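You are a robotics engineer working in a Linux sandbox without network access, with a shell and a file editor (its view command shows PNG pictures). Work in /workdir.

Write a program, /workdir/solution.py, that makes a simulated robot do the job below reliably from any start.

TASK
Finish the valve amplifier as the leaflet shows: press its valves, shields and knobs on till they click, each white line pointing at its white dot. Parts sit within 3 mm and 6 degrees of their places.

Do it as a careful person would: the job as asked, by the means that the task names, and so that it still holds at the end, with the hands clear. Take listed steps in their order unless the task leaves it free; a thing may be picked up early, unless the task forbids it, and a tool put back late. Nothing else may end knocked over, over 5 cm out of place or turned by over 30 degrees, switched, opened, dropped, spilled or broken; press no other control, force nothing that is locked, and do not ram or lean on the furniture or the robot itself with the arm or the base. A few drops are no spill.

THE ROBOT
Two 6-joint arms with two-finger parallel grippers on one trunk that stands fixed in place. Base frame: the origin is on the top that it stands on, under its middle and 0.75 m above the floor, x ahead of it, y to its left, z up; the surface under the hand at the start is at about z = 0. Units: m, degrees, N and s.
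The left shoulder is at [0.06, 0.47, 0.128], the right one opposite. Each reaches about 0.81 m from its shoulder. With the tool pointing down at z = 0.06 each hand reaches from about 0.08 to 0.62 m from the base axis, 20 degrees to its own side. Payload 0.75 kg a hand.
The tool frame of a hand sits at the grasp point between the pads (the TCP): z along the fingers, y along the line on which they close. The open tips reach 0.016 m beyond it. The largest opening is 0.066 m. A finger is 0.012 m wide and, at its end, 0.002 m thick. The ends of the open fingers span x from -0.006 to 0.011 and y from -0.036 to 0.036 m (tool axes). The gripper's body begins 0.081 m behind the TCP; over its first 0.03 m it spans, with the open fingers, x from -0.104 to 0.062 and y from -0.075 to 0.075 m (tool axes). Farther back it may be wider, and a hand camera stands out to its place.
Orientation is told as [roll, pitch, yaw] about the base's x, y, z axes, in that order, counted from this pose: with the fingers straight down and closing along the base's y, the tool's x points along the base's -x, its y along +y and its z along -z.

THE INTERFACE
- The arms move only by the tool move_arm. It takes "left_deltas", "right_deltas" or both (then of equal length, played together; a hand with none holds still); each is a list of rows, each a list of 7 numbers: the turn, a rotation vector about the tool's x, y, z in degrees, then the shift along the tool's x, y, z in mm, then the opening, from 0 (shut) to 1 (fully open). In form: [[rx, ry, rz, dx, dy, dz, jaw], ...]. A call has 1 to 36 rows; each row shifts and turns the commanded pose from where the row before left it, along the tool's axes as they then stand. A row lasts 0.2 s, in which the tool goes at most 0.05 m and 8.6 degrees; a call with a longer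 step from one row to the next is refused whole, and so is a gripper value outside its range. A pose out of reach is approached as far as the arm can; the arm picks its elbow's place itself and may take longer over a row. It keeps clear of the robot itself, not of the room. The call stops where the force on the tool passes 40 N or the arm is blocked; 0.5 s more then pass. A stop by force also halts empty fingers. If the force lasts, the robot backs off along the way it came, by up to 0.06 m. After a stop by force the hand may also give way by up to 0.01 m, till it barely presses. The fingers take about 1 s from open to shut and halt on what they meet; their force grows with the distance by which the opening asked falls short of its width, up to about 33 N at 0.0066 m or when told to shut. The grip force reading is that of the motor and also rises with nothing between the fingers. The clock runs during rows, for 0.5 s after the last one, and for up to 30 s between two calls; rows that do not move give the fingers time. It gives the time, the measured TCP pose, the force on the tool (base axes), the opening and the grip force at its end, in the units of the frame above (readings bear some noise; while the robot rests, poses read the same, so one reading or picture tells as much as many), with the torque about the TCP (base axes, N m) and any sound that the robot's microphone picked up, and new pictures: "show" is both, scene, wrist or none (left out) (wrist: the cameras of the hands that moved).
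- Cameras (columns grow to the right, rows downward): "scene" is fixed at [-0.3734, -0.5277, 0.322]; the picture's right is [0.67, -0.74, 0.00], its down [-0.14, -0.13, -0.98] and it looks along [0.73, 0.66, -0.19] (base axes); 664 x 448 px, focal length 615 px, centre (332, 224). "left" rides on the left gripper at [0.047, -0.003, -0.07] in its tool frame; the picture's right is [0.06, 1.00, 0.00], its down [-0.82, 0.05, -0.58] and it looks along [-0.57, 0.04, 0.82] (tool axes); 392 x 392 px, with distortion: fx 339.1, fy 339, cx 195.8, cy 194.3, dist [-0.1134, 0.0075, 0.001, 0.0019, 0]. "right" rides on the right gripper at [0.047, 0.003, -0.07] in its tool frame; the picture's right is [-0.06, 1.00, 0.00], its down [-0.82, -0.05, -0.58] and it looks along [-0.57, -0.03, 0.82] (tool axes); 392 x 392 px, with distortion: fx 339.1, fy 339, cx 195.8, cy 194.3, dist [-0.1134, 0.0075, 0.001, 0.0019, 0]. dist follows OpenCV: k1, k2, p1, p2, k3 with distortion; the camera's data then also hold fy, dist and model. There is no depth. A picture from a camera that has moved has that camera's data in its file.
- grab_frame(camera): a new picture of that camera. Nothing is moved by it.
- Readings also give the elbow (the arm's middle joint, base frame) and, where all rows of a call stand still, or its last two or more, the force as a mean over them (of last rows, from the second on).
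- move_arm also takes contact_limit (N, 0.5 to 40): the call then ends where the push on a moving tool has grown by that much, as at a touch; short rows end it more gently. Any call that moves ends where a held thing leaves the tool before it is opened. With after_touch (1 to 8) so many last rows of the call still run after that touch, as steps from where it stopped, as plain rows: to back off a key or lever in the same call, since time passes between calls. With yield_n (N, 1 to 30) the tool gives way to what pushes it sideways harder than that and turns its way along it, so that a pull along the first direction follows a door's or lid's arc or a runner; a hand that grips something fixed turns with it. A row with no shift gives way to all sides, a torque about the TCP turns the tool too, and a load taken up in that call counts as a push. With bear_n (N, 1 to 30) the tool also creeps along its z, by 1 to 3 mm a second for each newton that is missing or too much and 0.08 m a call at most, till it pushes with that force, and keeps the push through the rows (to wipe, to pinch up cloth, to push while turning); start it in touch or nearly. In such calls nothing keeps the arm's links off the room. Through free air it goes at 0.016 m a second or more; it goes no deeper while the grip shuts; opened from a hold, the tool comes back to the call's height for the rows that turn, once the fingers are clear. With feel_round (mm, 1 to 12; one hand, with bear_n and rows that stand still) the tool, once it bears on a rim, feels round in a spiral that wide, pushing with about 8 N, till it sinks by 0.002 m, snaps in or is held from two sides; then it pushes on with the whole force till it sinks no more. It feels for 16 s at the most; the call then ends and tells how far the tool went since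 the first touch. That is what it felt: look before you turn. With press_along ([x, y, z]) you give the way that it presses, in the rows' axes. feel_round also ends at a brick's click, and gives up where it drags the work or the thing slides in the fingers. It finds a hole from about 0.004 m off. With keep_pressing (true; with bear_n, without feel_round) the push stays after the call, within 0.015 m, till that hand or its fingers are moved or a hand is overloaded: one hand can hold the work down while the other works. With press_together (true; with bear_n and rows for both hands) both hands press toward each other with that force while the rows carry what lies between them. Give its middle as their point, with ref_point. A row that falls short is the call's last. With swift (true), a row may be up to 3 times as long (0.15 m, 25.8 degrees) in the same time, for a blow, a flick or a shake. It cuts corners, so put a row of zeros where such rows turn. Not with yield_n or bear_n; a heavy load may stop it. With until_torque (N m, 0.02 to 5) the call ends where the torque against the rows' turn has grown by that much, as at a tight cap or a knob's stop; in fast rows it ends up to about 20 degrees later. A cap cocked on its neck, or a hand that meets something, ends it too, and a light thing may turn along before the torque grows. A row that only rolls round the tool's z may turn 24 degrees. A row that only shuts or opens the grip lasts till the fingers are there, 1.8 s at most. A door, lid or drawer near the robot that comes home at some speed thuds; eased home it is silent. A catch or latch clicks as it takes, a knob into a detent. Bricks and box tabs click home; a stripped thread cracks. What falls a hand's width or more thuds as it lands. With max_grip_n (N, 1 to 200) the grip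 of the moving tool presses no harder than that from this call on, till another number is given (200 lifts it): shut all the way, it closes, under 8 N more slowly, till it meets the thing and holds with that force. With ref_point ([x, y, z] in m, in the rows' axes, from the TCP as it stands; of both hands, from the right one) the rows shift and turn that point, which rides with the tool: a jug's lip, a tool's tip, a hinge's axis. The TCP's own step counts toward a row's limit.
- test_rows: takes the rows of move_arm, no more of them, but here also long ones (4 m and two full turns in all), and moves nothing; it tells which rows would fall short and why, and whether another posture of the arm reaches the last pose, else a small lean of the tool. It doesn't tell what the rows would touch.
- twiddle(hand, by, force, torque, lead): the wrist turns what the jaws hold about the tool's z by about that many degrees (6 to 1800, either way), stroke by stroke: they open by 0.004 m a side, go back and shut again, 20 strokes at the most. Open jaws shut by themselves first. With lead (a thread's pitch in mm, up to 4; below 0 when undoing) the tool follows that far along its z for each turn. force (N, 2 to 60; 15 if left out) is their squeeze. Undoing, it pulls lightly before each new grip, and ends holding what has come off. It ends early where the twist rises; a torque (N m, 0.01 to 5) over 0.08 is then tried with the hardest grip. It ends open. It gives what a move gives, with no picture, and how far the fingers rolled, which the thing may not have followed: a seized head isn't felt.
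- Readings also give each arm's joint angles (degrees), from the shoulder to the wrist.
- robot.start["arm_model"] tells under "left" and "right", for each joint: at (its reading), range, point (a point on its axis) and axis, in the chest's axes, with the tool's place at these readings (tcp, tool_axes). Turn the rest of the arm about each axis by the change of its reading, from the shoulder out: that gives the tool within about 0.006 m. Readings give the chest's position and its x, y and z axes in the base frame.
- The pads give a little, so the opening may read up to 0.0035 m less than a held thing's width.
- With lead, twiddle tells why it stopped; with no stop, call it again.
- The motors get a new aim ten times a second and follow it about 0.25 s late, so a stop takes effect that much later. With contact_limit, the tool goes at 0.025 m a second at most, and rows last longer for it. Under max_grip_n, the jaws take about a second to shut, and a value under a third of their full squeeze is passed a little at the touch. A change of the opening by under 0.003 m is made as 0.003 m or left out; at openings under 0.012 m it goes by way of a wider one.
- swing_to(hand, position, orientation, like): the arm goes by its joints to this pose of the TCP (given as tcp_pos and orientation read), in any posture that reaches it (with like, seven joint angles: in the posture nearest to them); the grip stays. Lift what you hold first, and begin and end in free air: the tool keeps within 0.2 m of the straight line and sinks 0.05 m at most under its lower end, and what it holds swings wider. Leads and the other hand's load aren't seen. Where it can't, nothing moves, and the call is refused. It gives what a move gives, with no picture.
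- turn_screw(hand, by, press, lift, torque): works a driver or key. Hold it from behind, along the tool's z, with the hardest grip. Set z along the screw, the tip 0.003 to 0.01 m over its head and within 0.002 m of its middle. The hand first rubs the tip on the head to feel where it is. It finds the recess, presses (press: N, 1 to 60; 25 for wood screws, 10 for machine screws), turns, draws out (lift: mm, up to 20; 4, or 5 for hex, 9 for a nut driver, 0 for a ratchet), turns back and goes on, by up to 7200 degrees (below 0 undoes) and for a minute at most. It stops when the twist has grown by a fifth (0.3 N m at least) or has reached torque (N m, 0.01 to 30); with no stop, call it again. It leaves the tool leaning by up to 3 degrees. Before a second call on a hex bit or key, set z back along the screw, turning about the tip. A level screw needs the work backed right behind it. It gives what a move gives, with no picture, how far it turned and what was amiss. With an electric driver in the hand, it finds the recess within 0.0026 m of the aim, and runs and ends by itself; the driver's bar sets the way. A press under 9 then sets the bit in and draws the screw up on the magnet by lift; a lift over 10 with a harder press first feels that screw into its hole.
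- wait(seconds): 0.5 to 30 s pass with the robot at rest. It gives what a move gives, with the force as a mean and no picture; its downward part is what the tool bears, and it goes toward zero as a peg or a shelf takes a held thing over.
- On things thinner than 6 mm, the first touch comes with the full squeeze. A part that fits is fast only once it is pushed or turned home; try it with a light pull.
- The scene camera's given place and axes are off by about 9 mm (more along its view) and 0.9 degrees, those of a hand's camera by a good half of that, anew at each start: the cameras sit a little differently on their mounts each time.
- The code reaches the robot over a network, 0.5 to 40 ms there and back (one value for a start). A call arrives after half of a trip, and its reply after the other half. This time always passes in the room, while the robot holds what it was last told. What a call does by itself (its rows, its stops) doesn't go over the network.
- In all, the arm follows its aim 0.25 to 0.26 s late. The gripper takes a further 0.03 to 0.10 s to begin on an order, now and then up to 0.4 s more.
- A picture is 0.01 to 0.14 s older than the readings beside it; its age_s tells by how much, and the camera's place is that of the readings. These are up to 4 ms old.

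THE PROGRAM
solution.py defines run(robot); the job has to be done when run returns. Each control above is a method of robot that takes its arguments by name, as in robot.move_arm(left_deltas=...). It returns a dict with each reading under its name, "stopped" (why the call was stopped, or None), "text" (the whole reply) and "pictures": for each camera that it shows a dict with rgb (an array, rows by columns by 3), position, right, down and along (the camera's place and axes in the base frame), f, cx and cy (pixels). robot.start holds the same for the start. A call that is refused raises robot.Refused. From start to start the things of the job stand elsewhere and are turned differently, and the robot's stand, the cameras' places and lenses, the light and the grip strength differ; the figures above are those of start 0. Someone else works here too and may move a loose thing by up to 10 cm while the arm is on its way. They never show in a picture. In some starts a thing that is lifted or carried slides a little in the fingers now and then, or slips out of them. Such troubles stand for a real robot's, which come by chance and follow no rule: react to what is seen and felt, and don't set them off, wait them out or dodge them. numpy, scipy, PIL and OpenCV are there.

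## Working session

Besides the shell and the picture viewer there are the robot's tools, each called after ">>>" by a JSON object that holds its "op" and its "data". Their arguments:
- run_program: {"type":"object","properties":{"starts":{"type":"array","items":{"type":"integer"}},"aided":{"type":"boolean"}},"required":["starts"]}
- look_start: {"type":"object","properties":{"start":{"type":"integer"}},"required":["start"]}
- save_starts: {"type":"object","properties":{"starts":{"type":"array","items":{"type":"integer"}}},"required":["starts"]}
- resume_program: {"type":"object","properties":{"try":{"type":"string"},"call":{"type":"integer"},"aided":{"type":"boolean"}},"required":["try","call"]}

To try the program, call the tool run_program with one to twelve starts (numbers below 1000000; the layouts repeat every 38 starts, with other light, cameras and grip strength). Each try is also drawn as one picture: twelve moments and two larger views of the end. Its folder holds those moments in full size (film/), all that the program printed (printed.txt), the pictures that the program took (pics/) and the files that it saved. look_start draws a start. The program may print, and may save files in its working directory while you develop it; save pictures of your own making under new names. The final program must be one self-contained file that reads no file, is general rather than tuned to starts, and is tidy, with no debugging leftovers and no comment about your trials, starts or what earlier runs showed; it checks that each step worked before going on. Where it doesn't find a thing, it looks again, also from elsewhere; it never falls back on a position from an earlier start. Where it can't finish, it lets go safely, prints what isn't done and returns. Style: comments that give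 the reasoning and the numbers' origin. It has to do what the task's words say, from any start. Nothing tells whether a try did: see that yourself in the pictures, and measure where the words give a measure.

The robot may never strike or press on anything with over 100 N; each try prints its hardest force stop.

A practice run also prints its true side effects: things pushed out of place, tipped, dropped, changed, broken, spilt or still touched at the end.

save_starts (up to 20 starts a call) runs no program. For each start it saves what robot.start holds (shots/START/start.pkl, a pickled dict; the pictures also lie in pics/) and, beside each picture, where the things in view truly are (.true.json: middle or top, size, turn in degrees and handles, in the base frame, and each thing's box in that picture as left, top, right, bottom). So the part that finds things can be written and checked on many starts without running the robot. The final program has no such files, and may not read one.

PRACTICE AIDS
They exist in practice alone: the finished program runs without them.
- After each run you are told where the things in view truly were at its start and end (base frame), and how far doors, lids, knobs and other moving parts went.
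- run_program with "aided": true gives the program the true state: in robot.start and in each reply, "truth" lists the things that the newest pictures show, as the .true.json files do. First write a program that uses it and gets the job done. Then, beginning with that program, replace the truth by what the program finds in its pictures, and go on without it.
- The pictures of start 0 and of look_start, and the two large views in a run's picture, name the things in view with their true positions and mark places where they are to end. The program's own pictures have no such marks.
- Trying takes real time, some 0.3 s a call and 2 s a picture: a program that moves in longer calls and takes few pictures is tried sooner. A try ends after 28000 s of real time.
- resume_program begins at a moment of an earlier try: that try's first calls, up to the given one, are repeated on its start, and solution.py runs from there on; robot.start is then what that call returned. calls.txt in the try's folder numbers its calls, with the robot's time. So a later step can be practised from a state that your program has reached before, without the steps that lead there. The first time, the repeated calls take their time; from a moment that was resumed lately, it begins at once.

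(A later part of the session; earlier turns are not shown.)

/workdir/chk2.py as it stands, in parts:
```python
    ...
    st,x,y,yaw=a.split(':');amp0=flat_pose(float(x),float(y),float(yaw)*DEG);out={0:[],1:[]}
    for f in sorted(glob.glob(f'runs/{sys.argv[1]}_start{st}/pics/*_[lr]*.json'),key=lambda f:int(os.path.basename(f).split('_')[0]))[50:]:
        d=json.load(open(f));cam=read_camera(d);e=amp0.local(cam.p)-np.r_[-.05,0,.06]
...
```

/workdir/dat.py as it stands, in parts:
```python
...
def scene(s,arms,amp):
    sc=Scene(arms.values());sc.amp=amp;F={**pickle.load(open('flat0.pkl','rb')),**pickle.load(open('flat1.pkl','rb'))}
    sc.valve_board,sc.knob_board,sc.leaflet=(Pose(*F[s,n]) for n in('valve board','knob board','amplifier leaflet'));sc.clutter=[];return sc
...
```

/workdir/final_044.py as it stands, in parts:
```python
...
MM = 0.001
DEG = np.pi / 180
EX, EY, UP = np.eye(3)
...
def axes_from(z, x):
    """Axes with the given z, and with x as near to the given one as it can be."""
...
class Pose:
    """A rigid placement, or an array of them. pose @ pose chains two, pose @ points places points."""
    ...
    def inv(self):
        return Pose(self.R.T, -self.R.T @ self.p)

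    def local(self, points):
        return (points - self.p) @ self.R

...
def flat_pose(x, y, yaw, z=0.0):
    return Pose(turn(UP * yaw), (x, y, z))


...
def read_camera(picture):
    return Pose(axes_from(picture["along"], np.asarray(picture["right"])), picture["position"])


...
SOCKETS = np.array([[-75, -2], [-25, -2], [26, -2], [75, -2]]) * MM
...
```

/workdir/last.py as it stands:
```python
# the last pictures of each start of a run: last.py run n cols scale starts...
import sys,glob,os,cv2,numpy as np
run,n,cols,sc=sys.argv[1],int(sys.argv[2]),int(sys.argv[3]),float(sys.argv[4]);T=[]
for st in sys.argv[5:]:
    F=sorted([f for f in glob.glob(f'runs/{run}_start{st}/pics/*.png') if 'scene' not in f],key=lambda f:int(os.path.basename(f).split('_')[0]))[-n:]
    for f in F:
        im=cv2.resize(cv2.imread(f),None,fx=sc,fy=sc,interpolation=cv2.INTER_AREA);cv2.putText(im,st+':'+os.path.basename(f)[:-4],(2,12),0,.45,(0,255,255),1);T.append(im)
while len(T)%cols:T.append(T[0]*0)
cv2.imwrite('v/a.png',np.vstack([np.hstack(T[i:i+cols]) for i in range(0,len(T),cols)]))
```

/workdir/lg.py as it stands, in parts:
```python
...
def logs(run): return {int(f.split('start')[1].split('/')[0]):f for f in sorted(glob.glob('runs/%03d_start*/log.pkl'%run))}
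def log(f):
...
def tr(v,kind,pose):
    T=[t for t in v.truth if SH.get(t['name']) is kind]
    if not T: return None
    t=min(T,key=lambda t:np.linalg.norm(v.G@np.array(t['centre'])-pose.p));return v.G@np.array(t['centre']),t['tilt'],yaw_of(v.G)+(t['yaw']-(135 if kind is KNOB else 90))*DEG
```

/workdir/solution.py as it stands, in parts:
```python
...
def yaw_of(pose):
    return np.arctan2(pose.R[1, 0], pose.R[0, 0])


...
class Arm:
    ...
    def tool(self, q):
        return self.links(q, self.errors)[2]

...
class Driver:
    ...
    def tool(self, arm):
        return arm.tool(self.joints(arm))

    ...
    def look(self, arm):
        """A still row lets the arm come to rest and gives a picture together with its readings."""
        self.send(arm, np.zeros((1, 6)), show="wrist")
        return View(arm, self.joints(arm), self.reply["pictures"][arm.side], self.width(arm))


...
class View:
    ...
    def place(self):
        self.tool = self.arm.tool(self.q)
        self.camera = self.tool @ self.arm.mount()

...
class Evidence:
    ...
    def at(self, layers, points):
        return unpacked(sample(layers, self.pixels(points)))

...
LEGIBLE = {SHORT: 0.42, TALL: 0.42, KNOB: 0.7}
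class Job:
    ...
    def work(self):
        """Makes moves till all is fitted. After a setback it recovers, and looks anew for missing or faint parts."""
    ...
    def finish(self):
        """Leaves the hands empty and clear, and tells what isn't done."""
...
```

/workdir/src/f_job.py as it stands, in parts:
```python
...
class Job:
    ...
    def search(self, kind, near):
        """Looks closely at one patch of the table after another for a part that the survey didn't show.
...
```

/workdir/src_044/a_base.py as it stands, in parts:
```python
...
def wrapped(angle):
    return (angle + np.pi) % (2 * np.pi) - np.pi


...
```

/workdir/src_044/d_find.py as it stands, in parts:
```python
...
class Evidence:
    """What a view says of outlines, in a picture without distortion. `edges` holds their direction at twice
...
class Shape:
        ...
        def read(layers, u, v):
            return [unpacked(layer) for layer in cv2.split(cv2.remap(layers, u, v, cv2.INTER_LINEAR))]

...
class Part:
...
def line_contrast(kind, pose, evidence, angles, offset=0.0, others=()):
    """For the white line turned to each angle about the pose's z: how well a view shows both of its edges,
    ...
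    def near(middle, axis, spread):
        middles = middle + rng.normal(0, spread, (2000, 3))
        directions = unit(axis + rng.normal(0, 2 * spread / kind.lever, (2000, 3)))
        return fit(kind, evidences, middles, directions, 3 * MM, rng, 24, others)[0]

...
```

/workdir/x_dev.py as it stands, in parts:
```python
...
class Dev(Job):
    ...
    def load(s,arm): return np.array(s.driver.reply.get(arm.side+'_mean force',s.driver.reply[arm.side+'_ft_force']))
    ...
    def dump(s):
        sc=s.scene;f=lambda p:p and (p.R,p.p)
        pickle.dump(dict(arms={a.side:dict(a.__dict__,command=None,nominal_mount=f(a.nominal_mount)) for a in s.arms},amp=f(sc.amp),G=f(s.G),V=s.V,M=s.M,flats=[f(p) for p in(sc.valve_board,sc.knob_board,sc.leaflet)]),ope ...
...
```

```bash
cd /workdir; export OMP_NUM_THREADS=1 OPENBLAS_NUM_THREADS=1
cat > chk4.py <<'E'
# in-hand pictures near socket i: chk4.py run i start:x:y:yaw ...
import sys,glob,os,json
from final_044 import *
T=[]
for a in sys.argv[3:]:
    st,x,y,yaw=a.split(':');amp0=flat_pose(float(x),float(y),float(yaw)*DEG)
    for f in sorted(glob.glob(f'runs/{sys.argv[1]}_start{st}/pics/*_[lr]*.json'),key=lambda f:int(os.path.basename(f).split('_')[0]))[60:]:
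        d=json.load(open(f));cam=read_camera(d);m=Pose(axes_from(np.array([-.57,0,.82]),EY),(.047,0,-.07));t=amp0.local((cam@m.inv()).p)
        i=np.argmin(np.linalg.norm(SOCKETS-t[:2],axis=1))
        if np.linalg.norm(SOCKETS[i]-t[:2])<.025 and t[2]<.19 and i==int(sys.argv[2]):
            im=cv2.imread(f[:-4]+'png')[:220,86:306].copy();im=cv2.resize(np.uint8(255*(im/255)**.7),None,fx=2,fy=2,interpolation=cv2.INTER_CUBIC);cv2.putText(im,'%s %s z%.0f'%(st,os.path.basename(f)[:-5],t[2]/MM),(2,430),0,.5,(0,255,255),1);T.append(im)
while len(T)%3:T.append(T[0]*0)
cv2.imwrite('v/a.png',np.vstack([np.hstack(T[i:i+3]) for i in range(0,len(T),3)]));print(len(T))
E
python3 last.py 046 4 4 .8 212; cp v/a.png v/b.png; python3 chk4.py 046 3 216:.32:.02:-92
```

```text
3
```

View /workdir/v/a.png

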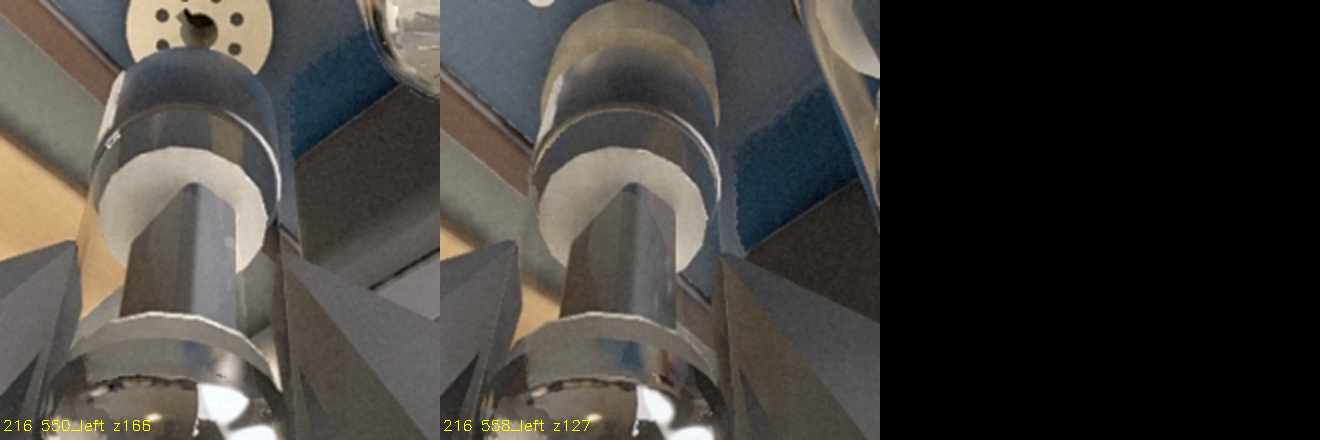

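View /workdir/v/b.png

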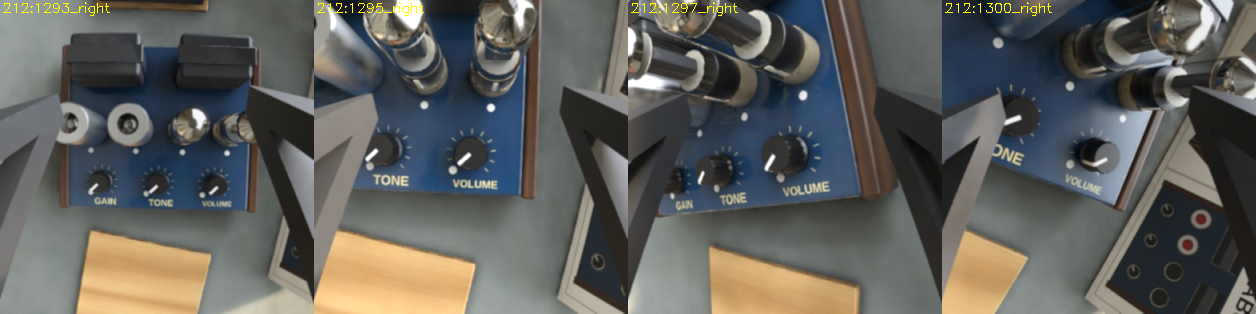

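```bash
cd /workdir; cat > t79.py <<'E'
import re,glob,numpy as np
R=[]
for f in sorted(glob.glob('runs/03[3-8]_start*/log.txt')+glob.glob('runs/04[123]_start*/log.txt')):
    L=open(f).read().splitlines();cur=None
    for l in L:
        m=re.search(r'plan (\w+) valve (\w+) c([\d.]+) r\S+ h(\d+) b(-?\d+) p(-?\d+) roll(-?\d+) g\S+ > (\w+)',l)
        if m: cur=m.groups() if m.group(8)=='GOAL' else None;lines=[]
        elif ' plan ' in l: cur=None
        if cur: lines+=re.findall(r'\[L(-?[\d.]+) c([\d.]+) e\S+ t\S+ y(-?[\d.]+)\]',l)
        m=re.search(r'  put e\S+ t\S+ y(-?[\d.]+)',l)
        if m and cur:
            ex=[x for x in L[:L.index(l)] if 'examine' in x and ' y' in x]
            R.append((f[5:8],f.split('start')[1].split('/')[0],cur[0],float(cur[2]),int(cur[3]),int(cur[5]),int(cur[6])-180,float(m.group(1)),lines));cur=None
print(len(R))
for k in('short','tall'):
    for lo,hi in((0,10),(10,20),(20,30),(30,40),(40,50),(50,180)):
        e=np.array([r[7] for r in R if r[2]==k and lo<=abs(r[6])<hi])
        if len(e): print(k,lo,hi,len(e),'rms %.1f max %.1f'%(np.sqrt((e**2).mean()),abs(e).max()))
for r in R:
    if abs(r[7])>2.9 or (abs(r[6])>=30 and r[2]=='tall'): print(*r[:8],' '.join('L%s/c%s/y%s'%x for x in r[8]))
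E
python3 t79.py; sed -n '/^class Kind/,/^class Part/p' src/d_find.py | head -120
```

```text
290
short 0 10 135 rms 0.9 max 3.0
short 10 20 7 rms 0.7 max 1.0
short 20 30 2 rms 1.6 max 2.0
short 30 40 2 rms 1.0 max 1.0
tall 0 10 113 rms 1.2 max 4.0
tall 10 20 7 rms 1.1 max 2.0
tall 20 30 3 rms 0.6 max 1.0
tall 30 40 11 rms 1.3 max 3.0
tall 40 50 8 rms 1.2 max 2.0
tall 50 180 2 rms 0.7 max 1.0
033 0 short 0.0 53 0 0 3.0 L-0.1/c0.87/y-0.6 L3.5/c0.82/y-1.0 L0.1/c0.82/y3.3
033 1 short 0.0 54 0 0 3.0 L0.3/c0.85/y-0.0 L2.6/c0.78/y-0.1 L-0.3/c0.78/y2.2
033 12 tall 3.7 74 -17 -38 3.0 L-1.1/c0.88/y0.8 L2.1/c0.85/y-0.0 L-0.2/c0.86/y1.9
034 1 short 0.0 53 0 0 -3.0 L-6.2/c0.79/y3.2 L-0.1/c0.71/y-3.0 L0.5/c0.73/y-3.2
034 12 tall 2.6 41 -13 -46 0.0 L-0.8/c0.72/y0.8 L0.7/c0.80/y0.0
035 10 tall 1.8 66 -9 -44 -1.0 L-0.9/c0.72/y-0.1 L0.3/c0.67/y-1.3
035 19 tall 1.9 49 -15 -39 -1.0 L-1.3/c0.74/y0.0 L0.5/c0.80/y-1.0
035 19 tall 2.1 40 -25 31 -1.0 L-0.8/c1.09/y-0.0 L-0.1/c1.09/y-1.0
035 27 tall 1.8 53 -15 -39 1.0 L0.2/c0.88/y0.1 L-0.0/c0.88/y-0.0
035 27 tall 3.6 39 -29 45 -2.0 L-1.6/c0.88/y-0.0 L-0.2/c0.90/y-1.7
035 29 tall 2.3 71 -5 -37 2.0 L-0.5/c0.74/y3.1 L-0.1/c0.70/y1.6 L0.2/c0.78/y1.9
035 8 tall 0.0 56 0 0 -4.0 L-2.3/c0.60/y-0.8 L0.3/c0.61/y-3.7
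037 23 tall 3.1 48 -27 36 0.0 L2.2/c0.73/y-3.0 L0.1/c0.77/y-0.7
037 26 tall 3.4 61 -11 -46 1.0 L-0.6/c0.40/y1.1 L0.3/c0.45/y0.9
038 37 tall 1.2 78 -12 -33 0.0 L-0.2/c0.96/y0.2 L0.2/c0.91/y-0.2
038 46 tall 0.4 80 -2 -3 -3.0 L-0.2/c0.46/y-2.1 L0.1/c0.62/y-2.8
038 48 tall 0.3 73 -4 -2 -4.0 L-3.5/c0.96/y-0.1 L0.2/c0.97/y-4.1 L0.3/c0.90/y-3.7
038 52 tall 1.6 73 -4 -35 1.0 L0.3/c0.79/y-0.2 L0.3/c0.87/y1.0
038 64 tall 2.0 65 -12 -45 1.0 L2.8/c0.66/y-1.0 L5.8/c0.50/y-4.2 L-0.0/c0.49/y1.4
038 65 tall 1.8 56 -15 -36 1.0 L0.8/c0.83/y0.0 L0.1/c0.86/y0.8
038 65 tall 5.1 39 -30 60 0.0 L-2.6/c0.32/y-0.3 L-2.0/c0.30/y-0.2
042 141 tall 1.8 56 -15 -36 1.0 L1.3/c0.65/y-0.0 L0.2/c0.81/y1.1
042 141 tall 3.2 40 -29 40 -2.0 L-2.0/c0.62/y0.1 L-0.5/c0.62/y-2.1
042 153 tall 3.5 59 -5 -42 0.0 L-1.3/c0.56/y1.1 L0.6/c0.56/y-0.0
043 117 tall 1.4 74 -11 -38 1.0 L1.1/c0.87/y0.2 L0.0/c0.78/y1.0
043 119 tall 1.3 75 -11 -40 -1.0 L-1.7/c0.68/y0.9 L0.5/c0.73/y-1.1
043 170 tall 3.6 62 -16 -52 -1.0 L-0.5/c0.60/y0.1 L0.0/c0.68/y-0.8
043 192 tall 0.2 81 -7 -5 -4.0 L-2.7/c0.76/y-1.3 L0.5/c0.72/y-4.0
class Kind(Shape):
    """A kind of part: a solid of revolution, given in mm from its foot. Its direction is that of its axis, and
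    its outline's x faces the eye.
    body: cylinders (from height, to height, radius) that the hand has to respect
    holds: where it may be pinched (from height, to height, cost)
    opaque: frusta (height, radius, height, radius) that hide what lies behind them
    flanks: frusta with a strength
    rims: (height, radius, strength)
    grain: (from height, to height, radius, strength) where shading and highlights run along the axis
    spots: (x, y, height, cue, worth in mm of outline, greatest elevation from which it shows)
    line: the white line's ends (radius, height, radius, height) and its width"""

    free = np.ones(3)

    def __init__(self, name, wanted, body, holds, opaque, flanks, rims, grain, spots=(), line=None):
        length = body[-1][1]
        self.name, self.wanted, self.holds = name, wanted, holds
        self.length, self.radius = length * MM, max(radius for _, _, radius in body) * MM
        self.body = np.array(body) - [length / 2, length / 2, 0]
        self.skin = np.vstack([ring(0, 0, h, r)[:, 0] for low, high, r in self.body
                               for h in np.linspace(low, high, 2 + int((high - low) / 10))]) * MM
        groups = [(pieces([(0, sign * r0, h0), (0, sign * r1, h1)]), strength)
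                  for h0, r0, h1, r1, strength in flanks for sign in (1, -1)]
        groups += [(ring(0, 0, h, r), strength) for h, r, strength in rims]
        low, high, radius, strength = grain
        groups += [(pieces(radius * heading(angle * DEG) + np.outer([low, high], UP), 9), strength)
                   for angle in (-42, -13, 13, 42)]
        lines = np.vstack([group for group, _ in groups])
        super().__init__(lines - UP * length / 2, [strength for group, strength in groups for _ in group])
        self.spots = np.array([(x * MM, y * MM, (h - length / 2) * MM, *rest) for x, y, h, *rest in spots])
        if line:
            r0, h0, r1, h1, width = np.array(line) * MM
            self.line, self.line_width = along(EX * r0 + UP * h0, EX * r1 + UP * h1, 10) - UP * self.length / 2, width
            self.line_faces = UP if h0 == h1 else EX
        _, slope, rise = unit(lines[:, 1] - lines[:, 0]).T
        for weights, elevation in zip(self.weights, np.arange(-90, 91, 5) * DEG):
            sight = np.array([np.cos(elevation), 0, np.sin(elevation)])
            x, y, z = np.moveaxis(lines[:, :1] + np.arange(1, length)[:, None] * sight, -1, 0)
            for h0, r0, h1, r1 in opaque:
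                inside = (z > h0 + 0.5) & (z < h1 - 0.5) & (np.hypot(x, y) < np.interp(z, (h0, h1), (r0, r1)) - 0.7)
                weights[inside.any(1)] = 0
            # A cone's flank is its outline only when seen from the side, and the same goes for the grain.
            weights[(rise > 0.1) & (np.abs(slope * sight[2]) > 0.3)] = 0
            weights[(rise > 0.1) & (lines[:, 0, 0] * abs(sight[2]) > 0.75 * lines[:, 0, 0])] = 0

    def frames(self, directions, to_eye):
        across = unit(np.cross(directions, to_eye))
        return np.stack([np.cross(across, directions), across, directions], -1)

    def sunk(self, solids, middles, directions):
        """How deep each pose lies in the table or a solid, with three balls for the part less its spigot."""
        radius = min(self.radius, self.length / 2)
        foot = min(low for low, _, out in self.body * MM if out > radius / 2)
        heights = np.linspace(foot + radius, self.length / 2 - radius, 3)[:, None, None]
        return -room(solids, middles + heights * directions, radius, radius).min(0)


def valve(name, length, base, mica, colour, worth):
    """From the foot up: spigot and pins, the base, glass with two mica discs, and a chrome cap."""
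    socle, cone = (13, 14.9, base, 14.9), (length - 9.6, 12.5, length, 3.9)
    return Kind(name, 2,
                body=[(0, 13, 4), (13, base, 14.7), (base, length - 8, 13.8), (length - 8, length - 4, 8.5),
                      (length - 4, length, 4)],
                holds=[(base + 5, length - 14, 0), (16, base - 3, 0.5), (4, 9, 6)],
                opaque=[(0, 4, 13, 4), socle, (mica, 5, length - 20, 5), (length - 16, 11.5, *cone[:2]), cone],
                flanks=[(*socle, 0.8), (2, 9.4, 11, 9.4, 0.5), (2, 3.5, 11, 3.5, 0.5),
                        (base + 2, 14.1, length - 10, 14.1, 0.4), (*cone, 0.3)],
                rims=[(13.5, 14.7, 0.65), (base, 14.9, 0.5), (mica, 12.2, 0.75), (length - 21, 12.1, 0.4),
                      (length - 16.3, 12.6, 0.45), (*cone[:2], 0.4), (*cone[2:], 0.35)],
                grain=(mica + 3, length - 23, 14, 0.36),
                spots=[(0, 0, length - 13, GLINT, 25, 91), (0, 0, 7, GLINT, 25, 30), (0, 0, mica - 2, GLINT, 12, 50)]
                + [(x, y, (13 + base) / 2, colour, worth, 68) for x, y in ((14, 0), (11, -9), (11, 9))],
                line=(15, 16, 15, base - 3, 3.1))


# All measures below were taken from hand camera pictures of the things in known places.
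SHORT, TALL = VALVES = valve("short valve", 69, 30.3, 38.4, RED, 18), valve("tall valve", 95, 33.3, 42, BLACK, 3)
SHIELD = Kind("shield", 2, body=[(0, 76, 18.2)], holds=[(20, 64, 0)], opaque=[(0, 18, 76, 18)],
              flanks=[(2, 18, 74, 18, 0.85)], rims=[(0.3, 18.1, 0.7), (76, 16.9, 0.7), (76, 8.7, 0.7)],
              grain=(6, 70, 18, 0.36))
KNOB = Kind("knob", 3, body=[(0, 2.6, 11.7), (2.6, 18, 10.3)], holds=[(8, 12, 0)],
            opaque=[(0, 11.8, 2.6, 11.8), (0, 10.3, 17.5, 10.3)],
            flanks=[(0, 11.9, 2.6, 11.9, 0.7), (4, 10.4, 17, 10.4, 0.8)],
            rims=[(0.3, 11.9, 0.7), (17.8, 10.1, 0.6)], grain=(5.5, 15, 10.3, 0.36),
            spots=[(0, 0, 9, BLACK, 12, 91), (0, -6, 9, BLACK, 10, 91), (0, 6, 9, BLACK, 10, 91)],
            line=(1.5, 18, 9, 18, 2.6))

FOAM_TOP = 23.5 * MM
HOLES = np.array([(x, y) for x in (-31, 31) for y in (-35, 35)]) * MM
VALVE_BOARD = Shape(np.vstack([oblong(56, 65.5, 23), oblong(62.5, 72.5, 8)]
                              + [ring(*hole / MM, 23, 5.5) for hole in HOLES]))
KNOB_BOARD = Shape(oblong(65, 80, 8))
# The amplifier's deck, its wooden cheeks and the tops of its transformers.
AMPLIFIER = Shape(np.vstack([oblong(100, 90, 50.7), oblong(111, 92, 52)]
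                            + [oblong(33, 20, 102) + (x, 63, 0) for x in (-52, 52)]))
# The leaflet's edge and the frames of its pictures, as (across, up the sheet); it leans back by 30 degrees.
LEAFLET = Shape(np.vstack([pieces([(u, w / 2 - 98, w * 0.866) for u, w in line], 14) for line in (
    [(-210, 7), (210, 7), (210, 305), (-210, 305), (-210, 7)], [(-201, 145), (201, 145)],
    [(-201, 13), (201, 13), (201, 275), (-201, 275), (-201, 13)], [(-100.5, 13), (-100.5, 275)])]), 0.5)


def total_score(shape, evidences, maps, middles, directions, stride=1):
    gain, seen = np.zeros((2, len(middles)))
    for evidence, picture in zip(evidences, maps):
        x, y, z = evidence.camera.local(middles).T
        near = np.flatnonzero(np.maximum(np.abs(x), np.abs(y)) < 0.6 * z + 1.5 * shape.lever)
        for chunk in np.array_split(near, len(near) // 700 + 1) if len(near) else []:
            more = shape.score(evidence.camera, picture, middles[chunk], directions[chunk], stride)
            gain[chunk] += more[0]
            seen[chunk] += more[1]
    return gain, seen


def distinct(gain, middles, directions, lever, apart, count):
    """The indices of the best poses that are not the same pose over again."""
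    keys, kept = np.c_[middles, directions * lever], []
    left = np.argsort(-gain)[:200 * count]
    while len(left) and len(kept) < count:
        kept.append(left[0])
        left = left[np.sum((keys[left] - keys[left[0]]) ** 2, axis=1) > apart ** 2]
```

```bash
cd /workdir; cat > x_lite.py <<'E'


import pickle
class Lite(Job):
    def __init__(s,robot):
        super().__init__(robot);s.R=[];s.n=0;look=s.driver.look
        def mylook(arm):
            v=look(arm);s.n+=1;v.truth=[t for t in s.driver.reply.get('truth',[]) if 'valve' in t['name']];v.pic={k:x for k,x in s.driver.reply['pictures'][arm.side].items()};return v
        s.driver.look=mylook
    def P(s,*a): print('%4.0f %3d'%(s.driver.reply['clock'],s.n),*a)
    def note(s,w,*a):
        if w=='plan' and a[0].grip is not None and a[0].part.kind in VALVES:
            p=a[0];g=p.grip;s.P('plan',p.part.kind.name,'%s c%.1f h%.0f b%.0f p%.0f roll%.0f'%(p.arm.side,p.cost,(g[0]+p.part.kind.length/2)/MM,g[1]/MM,g[2]/DEG,g[3]/DEG),p.place.final)
        elif w=='line' and s.part.kind in VALVES:
            v=a[0];at=v.tool@s.held;t=min([t for t in v.truth if t['name']==s.part.kind.name] or [None],key=lambda t:t and np.linalg.norm(at.p-t['centre']))
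            s.P('  L%.1f c%.2f held yaw %.1f'%(a[1]/DEG,a[2],yaw_of(at)/DEG+90),'true',t and (t['yaw'],t['tilt']),'amp %.1f'%(yaw_of(s.scene.amp)/DEG),'snaps',s.driver.snaps)
            s.R.append(dict(side=v.arm.side,q=v.q,pic=v.pic,width=v.width,held=(s.held.R,s.held.p),kind=s.part.kind.name,t=t,amp=(s.scene.amp.R,s.scene.amp.p)))
        elif w in('low','press','slid') and s.part and s.part.kind in VALVES: s.P('  ',w,*[np.round(x,4) for x in a[:2] if w!='slid'],s.driver.snaps)
    def to_do(s): return [x for x in super().to_do() if x[0] in VALVES]
def run(robot):
    j=Lite(robot);j.work();j.finish();f=lambda p:p and (p.R,p.p)
    pickle.dump(dict(R=j.R,arms={a.side:dict(a.__dict__,command=None,nominal_mount=f(a.nominal_mount)) for a in j.arms}),open('lite.pkl','wb'))
E
cat src/*.py x_lite.py > solution.py; python3 -c "import solution"
```

```text
(no output)
```

>>> {"op": "run_program", "data": {"starts": [216], "aided": true}}

```text
start 216: the program ran to its end; ended at 852 s after 396 calls; force stops 0; side effects: none; picture: runs/047_start216/film.png
truly, at the start (base frame, m): valve amplifier middle [0.32, 0.02, 0.051], turned -92.0 degrees; short valve middle [0.257, 0.326, 0.015], turned 173.0 degrees; short valve middle [0.263, 0.187, 0.045], turned -86.0 degrees; tall valve middle [0.328, 0.254, 0.058], turned -86.0 degrees; tall valve middle [0.333, 0.192, 0.058], turned -86.0 degrees; valve shield middle [0.453, -0.153, 0.019], turned -179.0 degrees; valve shield middle [0.353, -0.253, 0.027], turned 117.0 degrees; pointer knob middle [0.245, -0.172, 0.017], turned -88.0 degrees; pointer knob middle [0.289, -0.211, 0.017], turned -88.0 degrees; pointer knob middle [0.266, -0.26, 0.017], turned 60.0 degrees; knob board middle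 [0.301, -0.211, 0.004], turned -88.0 degrees; valve board middle [0.296, 0.22, 0.012], turned -86.0 degrees; amplifier leaflet middle [0.579, 0.01, 0.133], turned -79.0 degrees; red patch lead middle [0.392, -0.362, 0.003]; orange t-shirt middle [0.384, 0.469, 0.034], its own corners (two of the hem, then the upper outer ends) [[0.464, 0.473, 0.001], [0.393, 0.461, 0.001], [0.331, 0.564, 0.001], [0.438, 0.408, 0.001]], the middle of its top edge [0.304, 0.481, 0.01], 17% lying open
truly, at the end (base frame, m): valve amplifier middle [0.32, 0.02, 0.051], turned -92.0 degrees; short valve middle [0.318, 0.045, 0.086], turned -91.0 degrees; short valve middle [0.32, 0.095, 0.086], turned -92.0 degrees; tall valve middle [0.315, -0.055, 0.099], turned -85.0 degrees; tall valve middle [0.317, -0.006, 0.099], turned -91.0 degrees; valve shield middle [0.453, -0.153, 0.019], turned -179.0 degrees; valve shield middle [0.353, -0.253, 0.027], turned 117.0 degrees; pointer knob middle [0.245, -0.172, 0.017], turned -88.0 degrees; pointer knob middle [0.289, -0.211, 0.017], turned -88.0 degrees; pointer knob middle [0.266, -0.26, 0.017], turned 60.0 degrees; synthesizer tune knob middle [0.358, -0.546, 0.064], turned to 135.0 degrees (shut 0.0, open 270.0); synthesizer speed knob middle [0.358, -0.602, 0.064], turned to 135.0 degrees (shut 0.0, open 270.0); orange t-shirt middle [0.384, 0.469, 0.034], its own corners (two of the hem, then the upper outer ends) [[0.464, 0.473, 0.001], [0.393, 0.461, 0.001], [0.331, 0.564, 0.001], [0.438, 0.408, 0.001]], the middle of its top edge [0.304, 0.481, 0.01], 17% lying open; green plug middle [0.262, -0.466, 0.007], turned 90.0 degrees; green plug middle [0.262, -0.424, 0.007], turned 90.0 degrees; red plug middle [0.262, -0.383, 0.007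], turned 90.0 degrees
truly, parts that move: synthesizer tune knob turns from 0 (shut) to 270 (open) degrees: 135 at the start, 135 to 135 on the way, 135 at the end; synthesizer speed knob turns from 0 (shut) to 270 (open) degrees: 135 at the start, 135 to 135 on the way, 135 at the end
 392  55 plan short valve left c0.0 h43 b-2 p0 roll180 True
 428  58   L1.3 c0.89 held yaw 268.4 true (-90.0, 0) amp -91.7 snaps 0
 435  58    low 0.008 0.0078 0
 436  58    low 0.002 0.003 0
 438  59   L-0.1 c0.83 held yaw 268.3 true (-92.0, 0) amp -91.7 snaps 0
 440  59    press 14 0
 442  59    press 18 0
 443  59    press 22 0
 444  59    press 26 1
 503  68 plan short valve left c6.9 h27 b7 p50 roll271 False
 555  71    low 0.008 0.0086 1
 557  71    low 0.002 0.0016 1
 588  76 plan short valve left c0.0 h54 b2 p-0 roll180 True
 628  79   L-10.3 c0.90 held yaw 268.4 true (-102.0, 0) amp -91.7 snaps 1
 632  80   L-0.0 c0.90 held yaw 268.3 true (-91.0, 0) amp -91.7 snaps 1
 639  80    low 0.008 0.0085 1
 640  80    low 0.002 0.0023 1
 642  81   L0.1 c0.82 held yaw 268.3 true (-91.0, 0) amp -91.7 snaps 1
 644  81    press 14 1
 646  81    press 18 1
 647  81    press 22 2
 683  86 plan tall valve left c0.0 h53 b3 p-2 roll180 True
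 729  89   L-0.1 c0.97 held yaw 268.2 true (-92.0, 0) amp -91.7 snaps 2
 737  89    low 0.008 0.0069 2
 738  89    low 0.002 0.0039 2
 740  90   L0.1 c0.95 held yaw 268.4 true (-91.0, 0) amp -91.7 snaps 2
 742  90    press 14 2
 743  90    press 18 2
 745  90    press 22 2
 746  90    press 26 3
 777  95 plan tall valve left c2.8 h64 b6 p-13 roll134 True
 817  98   L7.9 c0.37 held yaw 268.5 true (-84.0, 0) amp -91.7 snaps 3
 825  98    low 0.008 0.0074 3
 826  98    low 0.002 0.0011 3
 828  99   L7.6 c0.32 held yaw 268.1 true (-85.0, 0) amp -91.7 snaps 3
 830  99    press 14 3
 832  99    press 18 3
 833  99    press 22 3
 834  99    press 26 4
```

```bash
cd /workdir; cp final_044.py solution.py
cat > t80.py <<'E'
exec(open('t79.py').read().split("print(len(R))")[0])
C=np.array([float(x[1]) for r in R for x in r[8]]);print(len(C),np.histogram(C,[0,.2,.3,.42,.5,.6,.8,2])[0])
for r in R:
    if any(float(x[1])<.5 for x in r[8]): print(*r[:8],' '.join('L%s/c%s/y%s'%x for x in r[8]))
# how often is the first estimate (before the in-hand reading) off?
E0=np.array([float(r[8][0][2]) for r in R if r[8]]);print('first estimate',np.percentile(abs(E0),[50,90,97,100]))
E
python3 t80.py; grep -n "def refit" -A42 src/d_find.py; sed -n '/^def summit/,/^def line_turn/p' src/d_find.py
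```

```text
640 [  2   0   3   6  20 288 321]
033 12 tall 1.9 79 -28 9 1.0 L-14.8/c0.00/y0.0 L-14.8/c0.00/y-0.1
033 31 short 0.0 52 0 1 1.0 L-1.6/c0.49/y1.0 L1.7/c0.52/y-1.0 L0.2/c0.54/y1.4
033 31 tall 0.0 53 0 0 -1.0 L-9.8/c0.60/y9.0 L-0.2/c0.66/y-1.0 L-0.7/c0.44/y-0.8
037 26 tall 3.4 61 -11 -46 1.0 L-0.6/c0.40/y1.1 L0.3/c0.45/y0.9
037 31 short 0.0 42 0 0 0.0 L1.1/c0.64/y-0.9 L-0.4/c0.47/y-0.2
038 46 tall 0.4 80 -2 -3 -3.0 L-0.2/c0.46/y-2.1 L0.1/c0.62/y-2.8
038 64 tall 2.0 65 -12 -45 1.0 L2.8/c0.66/y-1.0 L5.8/c0.50/y-4.2 L-0.0/c0.49/y1.4
038 65 tall 5.1 39 -30 60 0.0 L-2.6/c0.32/y-0.3 L-2.0/c0.30/y-0.2
first estimate [ 0.9    3.1    8.364 10.9  ]
528:def refit(part, evidences, others, rng):
529-    """Fits a part anew, either way round, and looks for its line. True if the views leave no doubt."""
530-    kind = part.kind
531-
532-    def near(middle, axis, spread):
533-        middles = middle + rng.normal(0, spread, (2000, 3))
534-        directions = unit(axis + rng.normal(0, 2 * spread / kind.lever, (2000, 3)))
535-        return fit(kind, evidences, middles, directions, 3 * MM, rng, 24, others)[0]
536-
537-    first = near(part.pose.p, part.pose.R[:, 2], 4 * MM)
538-    upended = near(first[2], -first[3], 2 * MM)
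539-    (gain, seen, middle, axis), (second, *_) = sorted([first, upended], key=lambda found: -found[0])
540-    # What nearly stands does stand: at a slant it would fall.
541-    part.pose = Pose(axes_from(UP if axis[2] > np.cos(6 * DEG) else axis, EX), middle)
542-    part.quality = gain / (seen + 100)
543-    part.margin, part.line = gain - second, None  # DEV
544-    if kind is SHIELD or not part.upright():
545-        return gain - second > 40
546-    angle, clarity = find_line(kind, part.pose, evidences, others)
547-    part.line = angle, clarity  # DEV
548-    part.pose, part.lined = part.pose @ Pose(turn(UP * angle)), clarity > 0.2
549-    return part.lined
def summit(angles, values):
    """The middle of the highest peak."""
    offsets = wrapped(angles - angles[values.argmax()])
    weights = np.maximum(values - 0.8 * values.max(), 1e-9) * (np.abs(offsets) < 15 * DEG)
    return angles[values.argmax()] + weights @ offsets / weights.sum()


def find_line(kind, pose, evidences, others):
    """Looks all round a part for its white line, which unlike a highlight stays put from view to view.
    Gives the line's angle about the pose's z, and by how much it outdoes anything else."""
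    angles, total, views = np.arange(360) * DEG, 0, 0
    for evidence in evidences:
        seen_at, _ = aligned(kind, pose, evidence, 1.5 * MM, others)
        contrast, share = line_contrast(kind, seen_at, evidence, angles, 0, others)
        total, views = total + contrast * np.minimum(2 * share, 1), views + np.minimum(2 * share, 1)
    clarity = total / (views + 0.5)
    return summit(angles, clarity), clarity.max() - np.roll(clarity, -clarity.argmax())[25:-25].max()


def line_turn(kind, pose, evidence, others=()):
```

```bash
cd /workdir; export OMP_NUM_THREADS=1 OPENBLAS_NUM_THREADS=1; cat > t81.py <<'E'
exec(open('lg.py').read())
import sys
R=[];A=np.arange(-32,32.1,.5)*DEG
for run in map(int,sys.argv[1:]):
  for s,f in logs(run).items():
    arms,sc,V=log(f)
    for v in V:
        if v.tag=='line' and v.kind in VALVES and v.held is not None:
            pose=v.tool@v.held;t=tr(v,v.kind,pose)
            if not t or t[1]>5 or np.linalg.norm(t[0]-pose.p)>.01: continue
            c=line_contrast(v.kind,pose,Evidence(v,[]),A)[0];true=wrapped(t[2]-yaw_of(pose));near=abs(A-true)<9*DEG
            if near.any(): R.append((run,s,v.n,c[near].max(),c[~near].max()))
R=np.array(R);print(len(R),'line pct',np.percentile(R[:,3],[0,1,5,50]).round(2),'other pct',np.percentile(R[:,4],[50,90,99,100]).round(2),'ratio max',(R[:,4]/(R[:,3]+1e-6)).max().round(2))
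print(R[np.argsort(-R[:,4]/(R[:,3]+1e-6))[:4]].round(2))
E
(python3 t81.py 37 42 > o0.txt 2>&1 & python3 t81.py 38 43 > o1.txt 2>&1; wait); cat o0.txt o1.txt
```

```text
169 line pct [0.41 0.46 0.6  0.81] other pct [0.08 0.13 0.19 0.22] ratio max 0.29
[[ 37.    26.   106.     0.45   0.13]
 [ 37.    30.    73.     0.76   0.22]
 [ 37.    30.    72.     0.6    0.17]
 [ 37.    26.    84.     0.74   0.19]]
155 line pct [0.3  0.4  0.55 0.83] other pct [0.09 0.16 0.27 0.27] ratio max 0.74
[[ 38.    65.   168.     0.32   0.24]
 [ 38.    65.   169.     0.3    0.18]
 [ 43.   119.   202.     0.68   0.26]
 [ 43.   117.   114.     0.78   0.27]]
```

```bash
cd /workdir && ls && cmp solution.py final_044.py && cat mkfinal.sh && wc -l src/*.py && grep -n "LEGIBLE" -r src
```

```text
amp1.py
an.py
ba.py
cam.py
chk.py
chk2.py
chk3.py
chk4.py
dat.py
e1.py
e10.py
e11.py
e12.py
e13.py
e14.py
e15.py
e16.py
e17.py
e18.py
e19.py
e2.py
e3.py
e4.py
e5.py
e6.py
e7.py
e8.py
e9.py
ed.py
final_039.py
final_040.py
final_044.py
fits.pkl
flat0.pkl
flat1.pkl
fr.py
ih.py
inhand.pkl
kfit.py
kfit2.py
kfit3.py
kin.py
last.py
lay.py
lg.py
lib0.py
lib1.py
lines.pkl
mk.sh
mkfinal.sh
mm.py
mont.py
mp.py
o0.txt
o1.txt
o2.txt
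off.py
p1.py
p2.py
p3.py
pairs.pkl
parts0.pkl
parts1.pkl
pics
runs
sag.py
shots
show.py
side.py
solution.py
src
src_027
src_033
src_034
src_035
src_037
src_038
src_039
src_040
src_044
st.py
start0
t1.py
t10.py
t11.py
t12.py
t13.py
t14.py
t15.py
t16.py
t17.py
t18.py
t19.py
t2.py
t20.py
t21.py
t22.py
t23.py
t24.py
t25.py
t26.py
t27.py
t28.py
t29.py
t3.py
t30.py
t31.py
t32.py
t33.py
t34.py
t35.py
t36.py
t37.py
t38.py
t39.py
t4.py
t40.py
t41.py
t42.py
t43.py
t44.py
t45.py
t46.py
t47.py
t48.py
t49.py
t5.py
t50.py
t51.py
t52.py
t53.py
t54.py
t55.py
t56.py
t57.py
t58.py
t59.py
t6.py
t60.py
t61.py
t62.py
t63.py
t64.py
t7.py
t70.py
t71.py
t72.py
t73.py
t74.py
t75.py
t76.py
t77.py
t78.py
t79.py
t8.py
t80.py
t81.py
t9.py
tab.py
v
vv.pkl
x_common.py
x_dev.py
x_lite.py
python3 - <<'PY'
import re
s=''.join(open(f).read() for f in sorted(__import__('glob').glob('/workdir/src/*.py')))
s=re.sub(r'    def note\(self, \*things\):  # DEV\n        pass  # DEV\n\n','',s)
s=''.join(l for l in s.splitlines(True) if 'self.note(' not in l and '# DEV' not in l)
open('/workdir/solution.py','w').write(s)
PY
python3 -c "import solution"; wc solution.py
   348 src/a_base.py
   193 src/b_view.py
   240 src/c_world.py
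   549 src/d_find.py
   239 src/e_plan.py
   719 src/f_job.py
  2288 total
src/f_job.py:23:LEGIBLE = {SHORT: 0.42, TALL: 0.42, KNOB: 0.7}
src/f_job.py:395:            if contrast > LEGIBLE[kind]:
```

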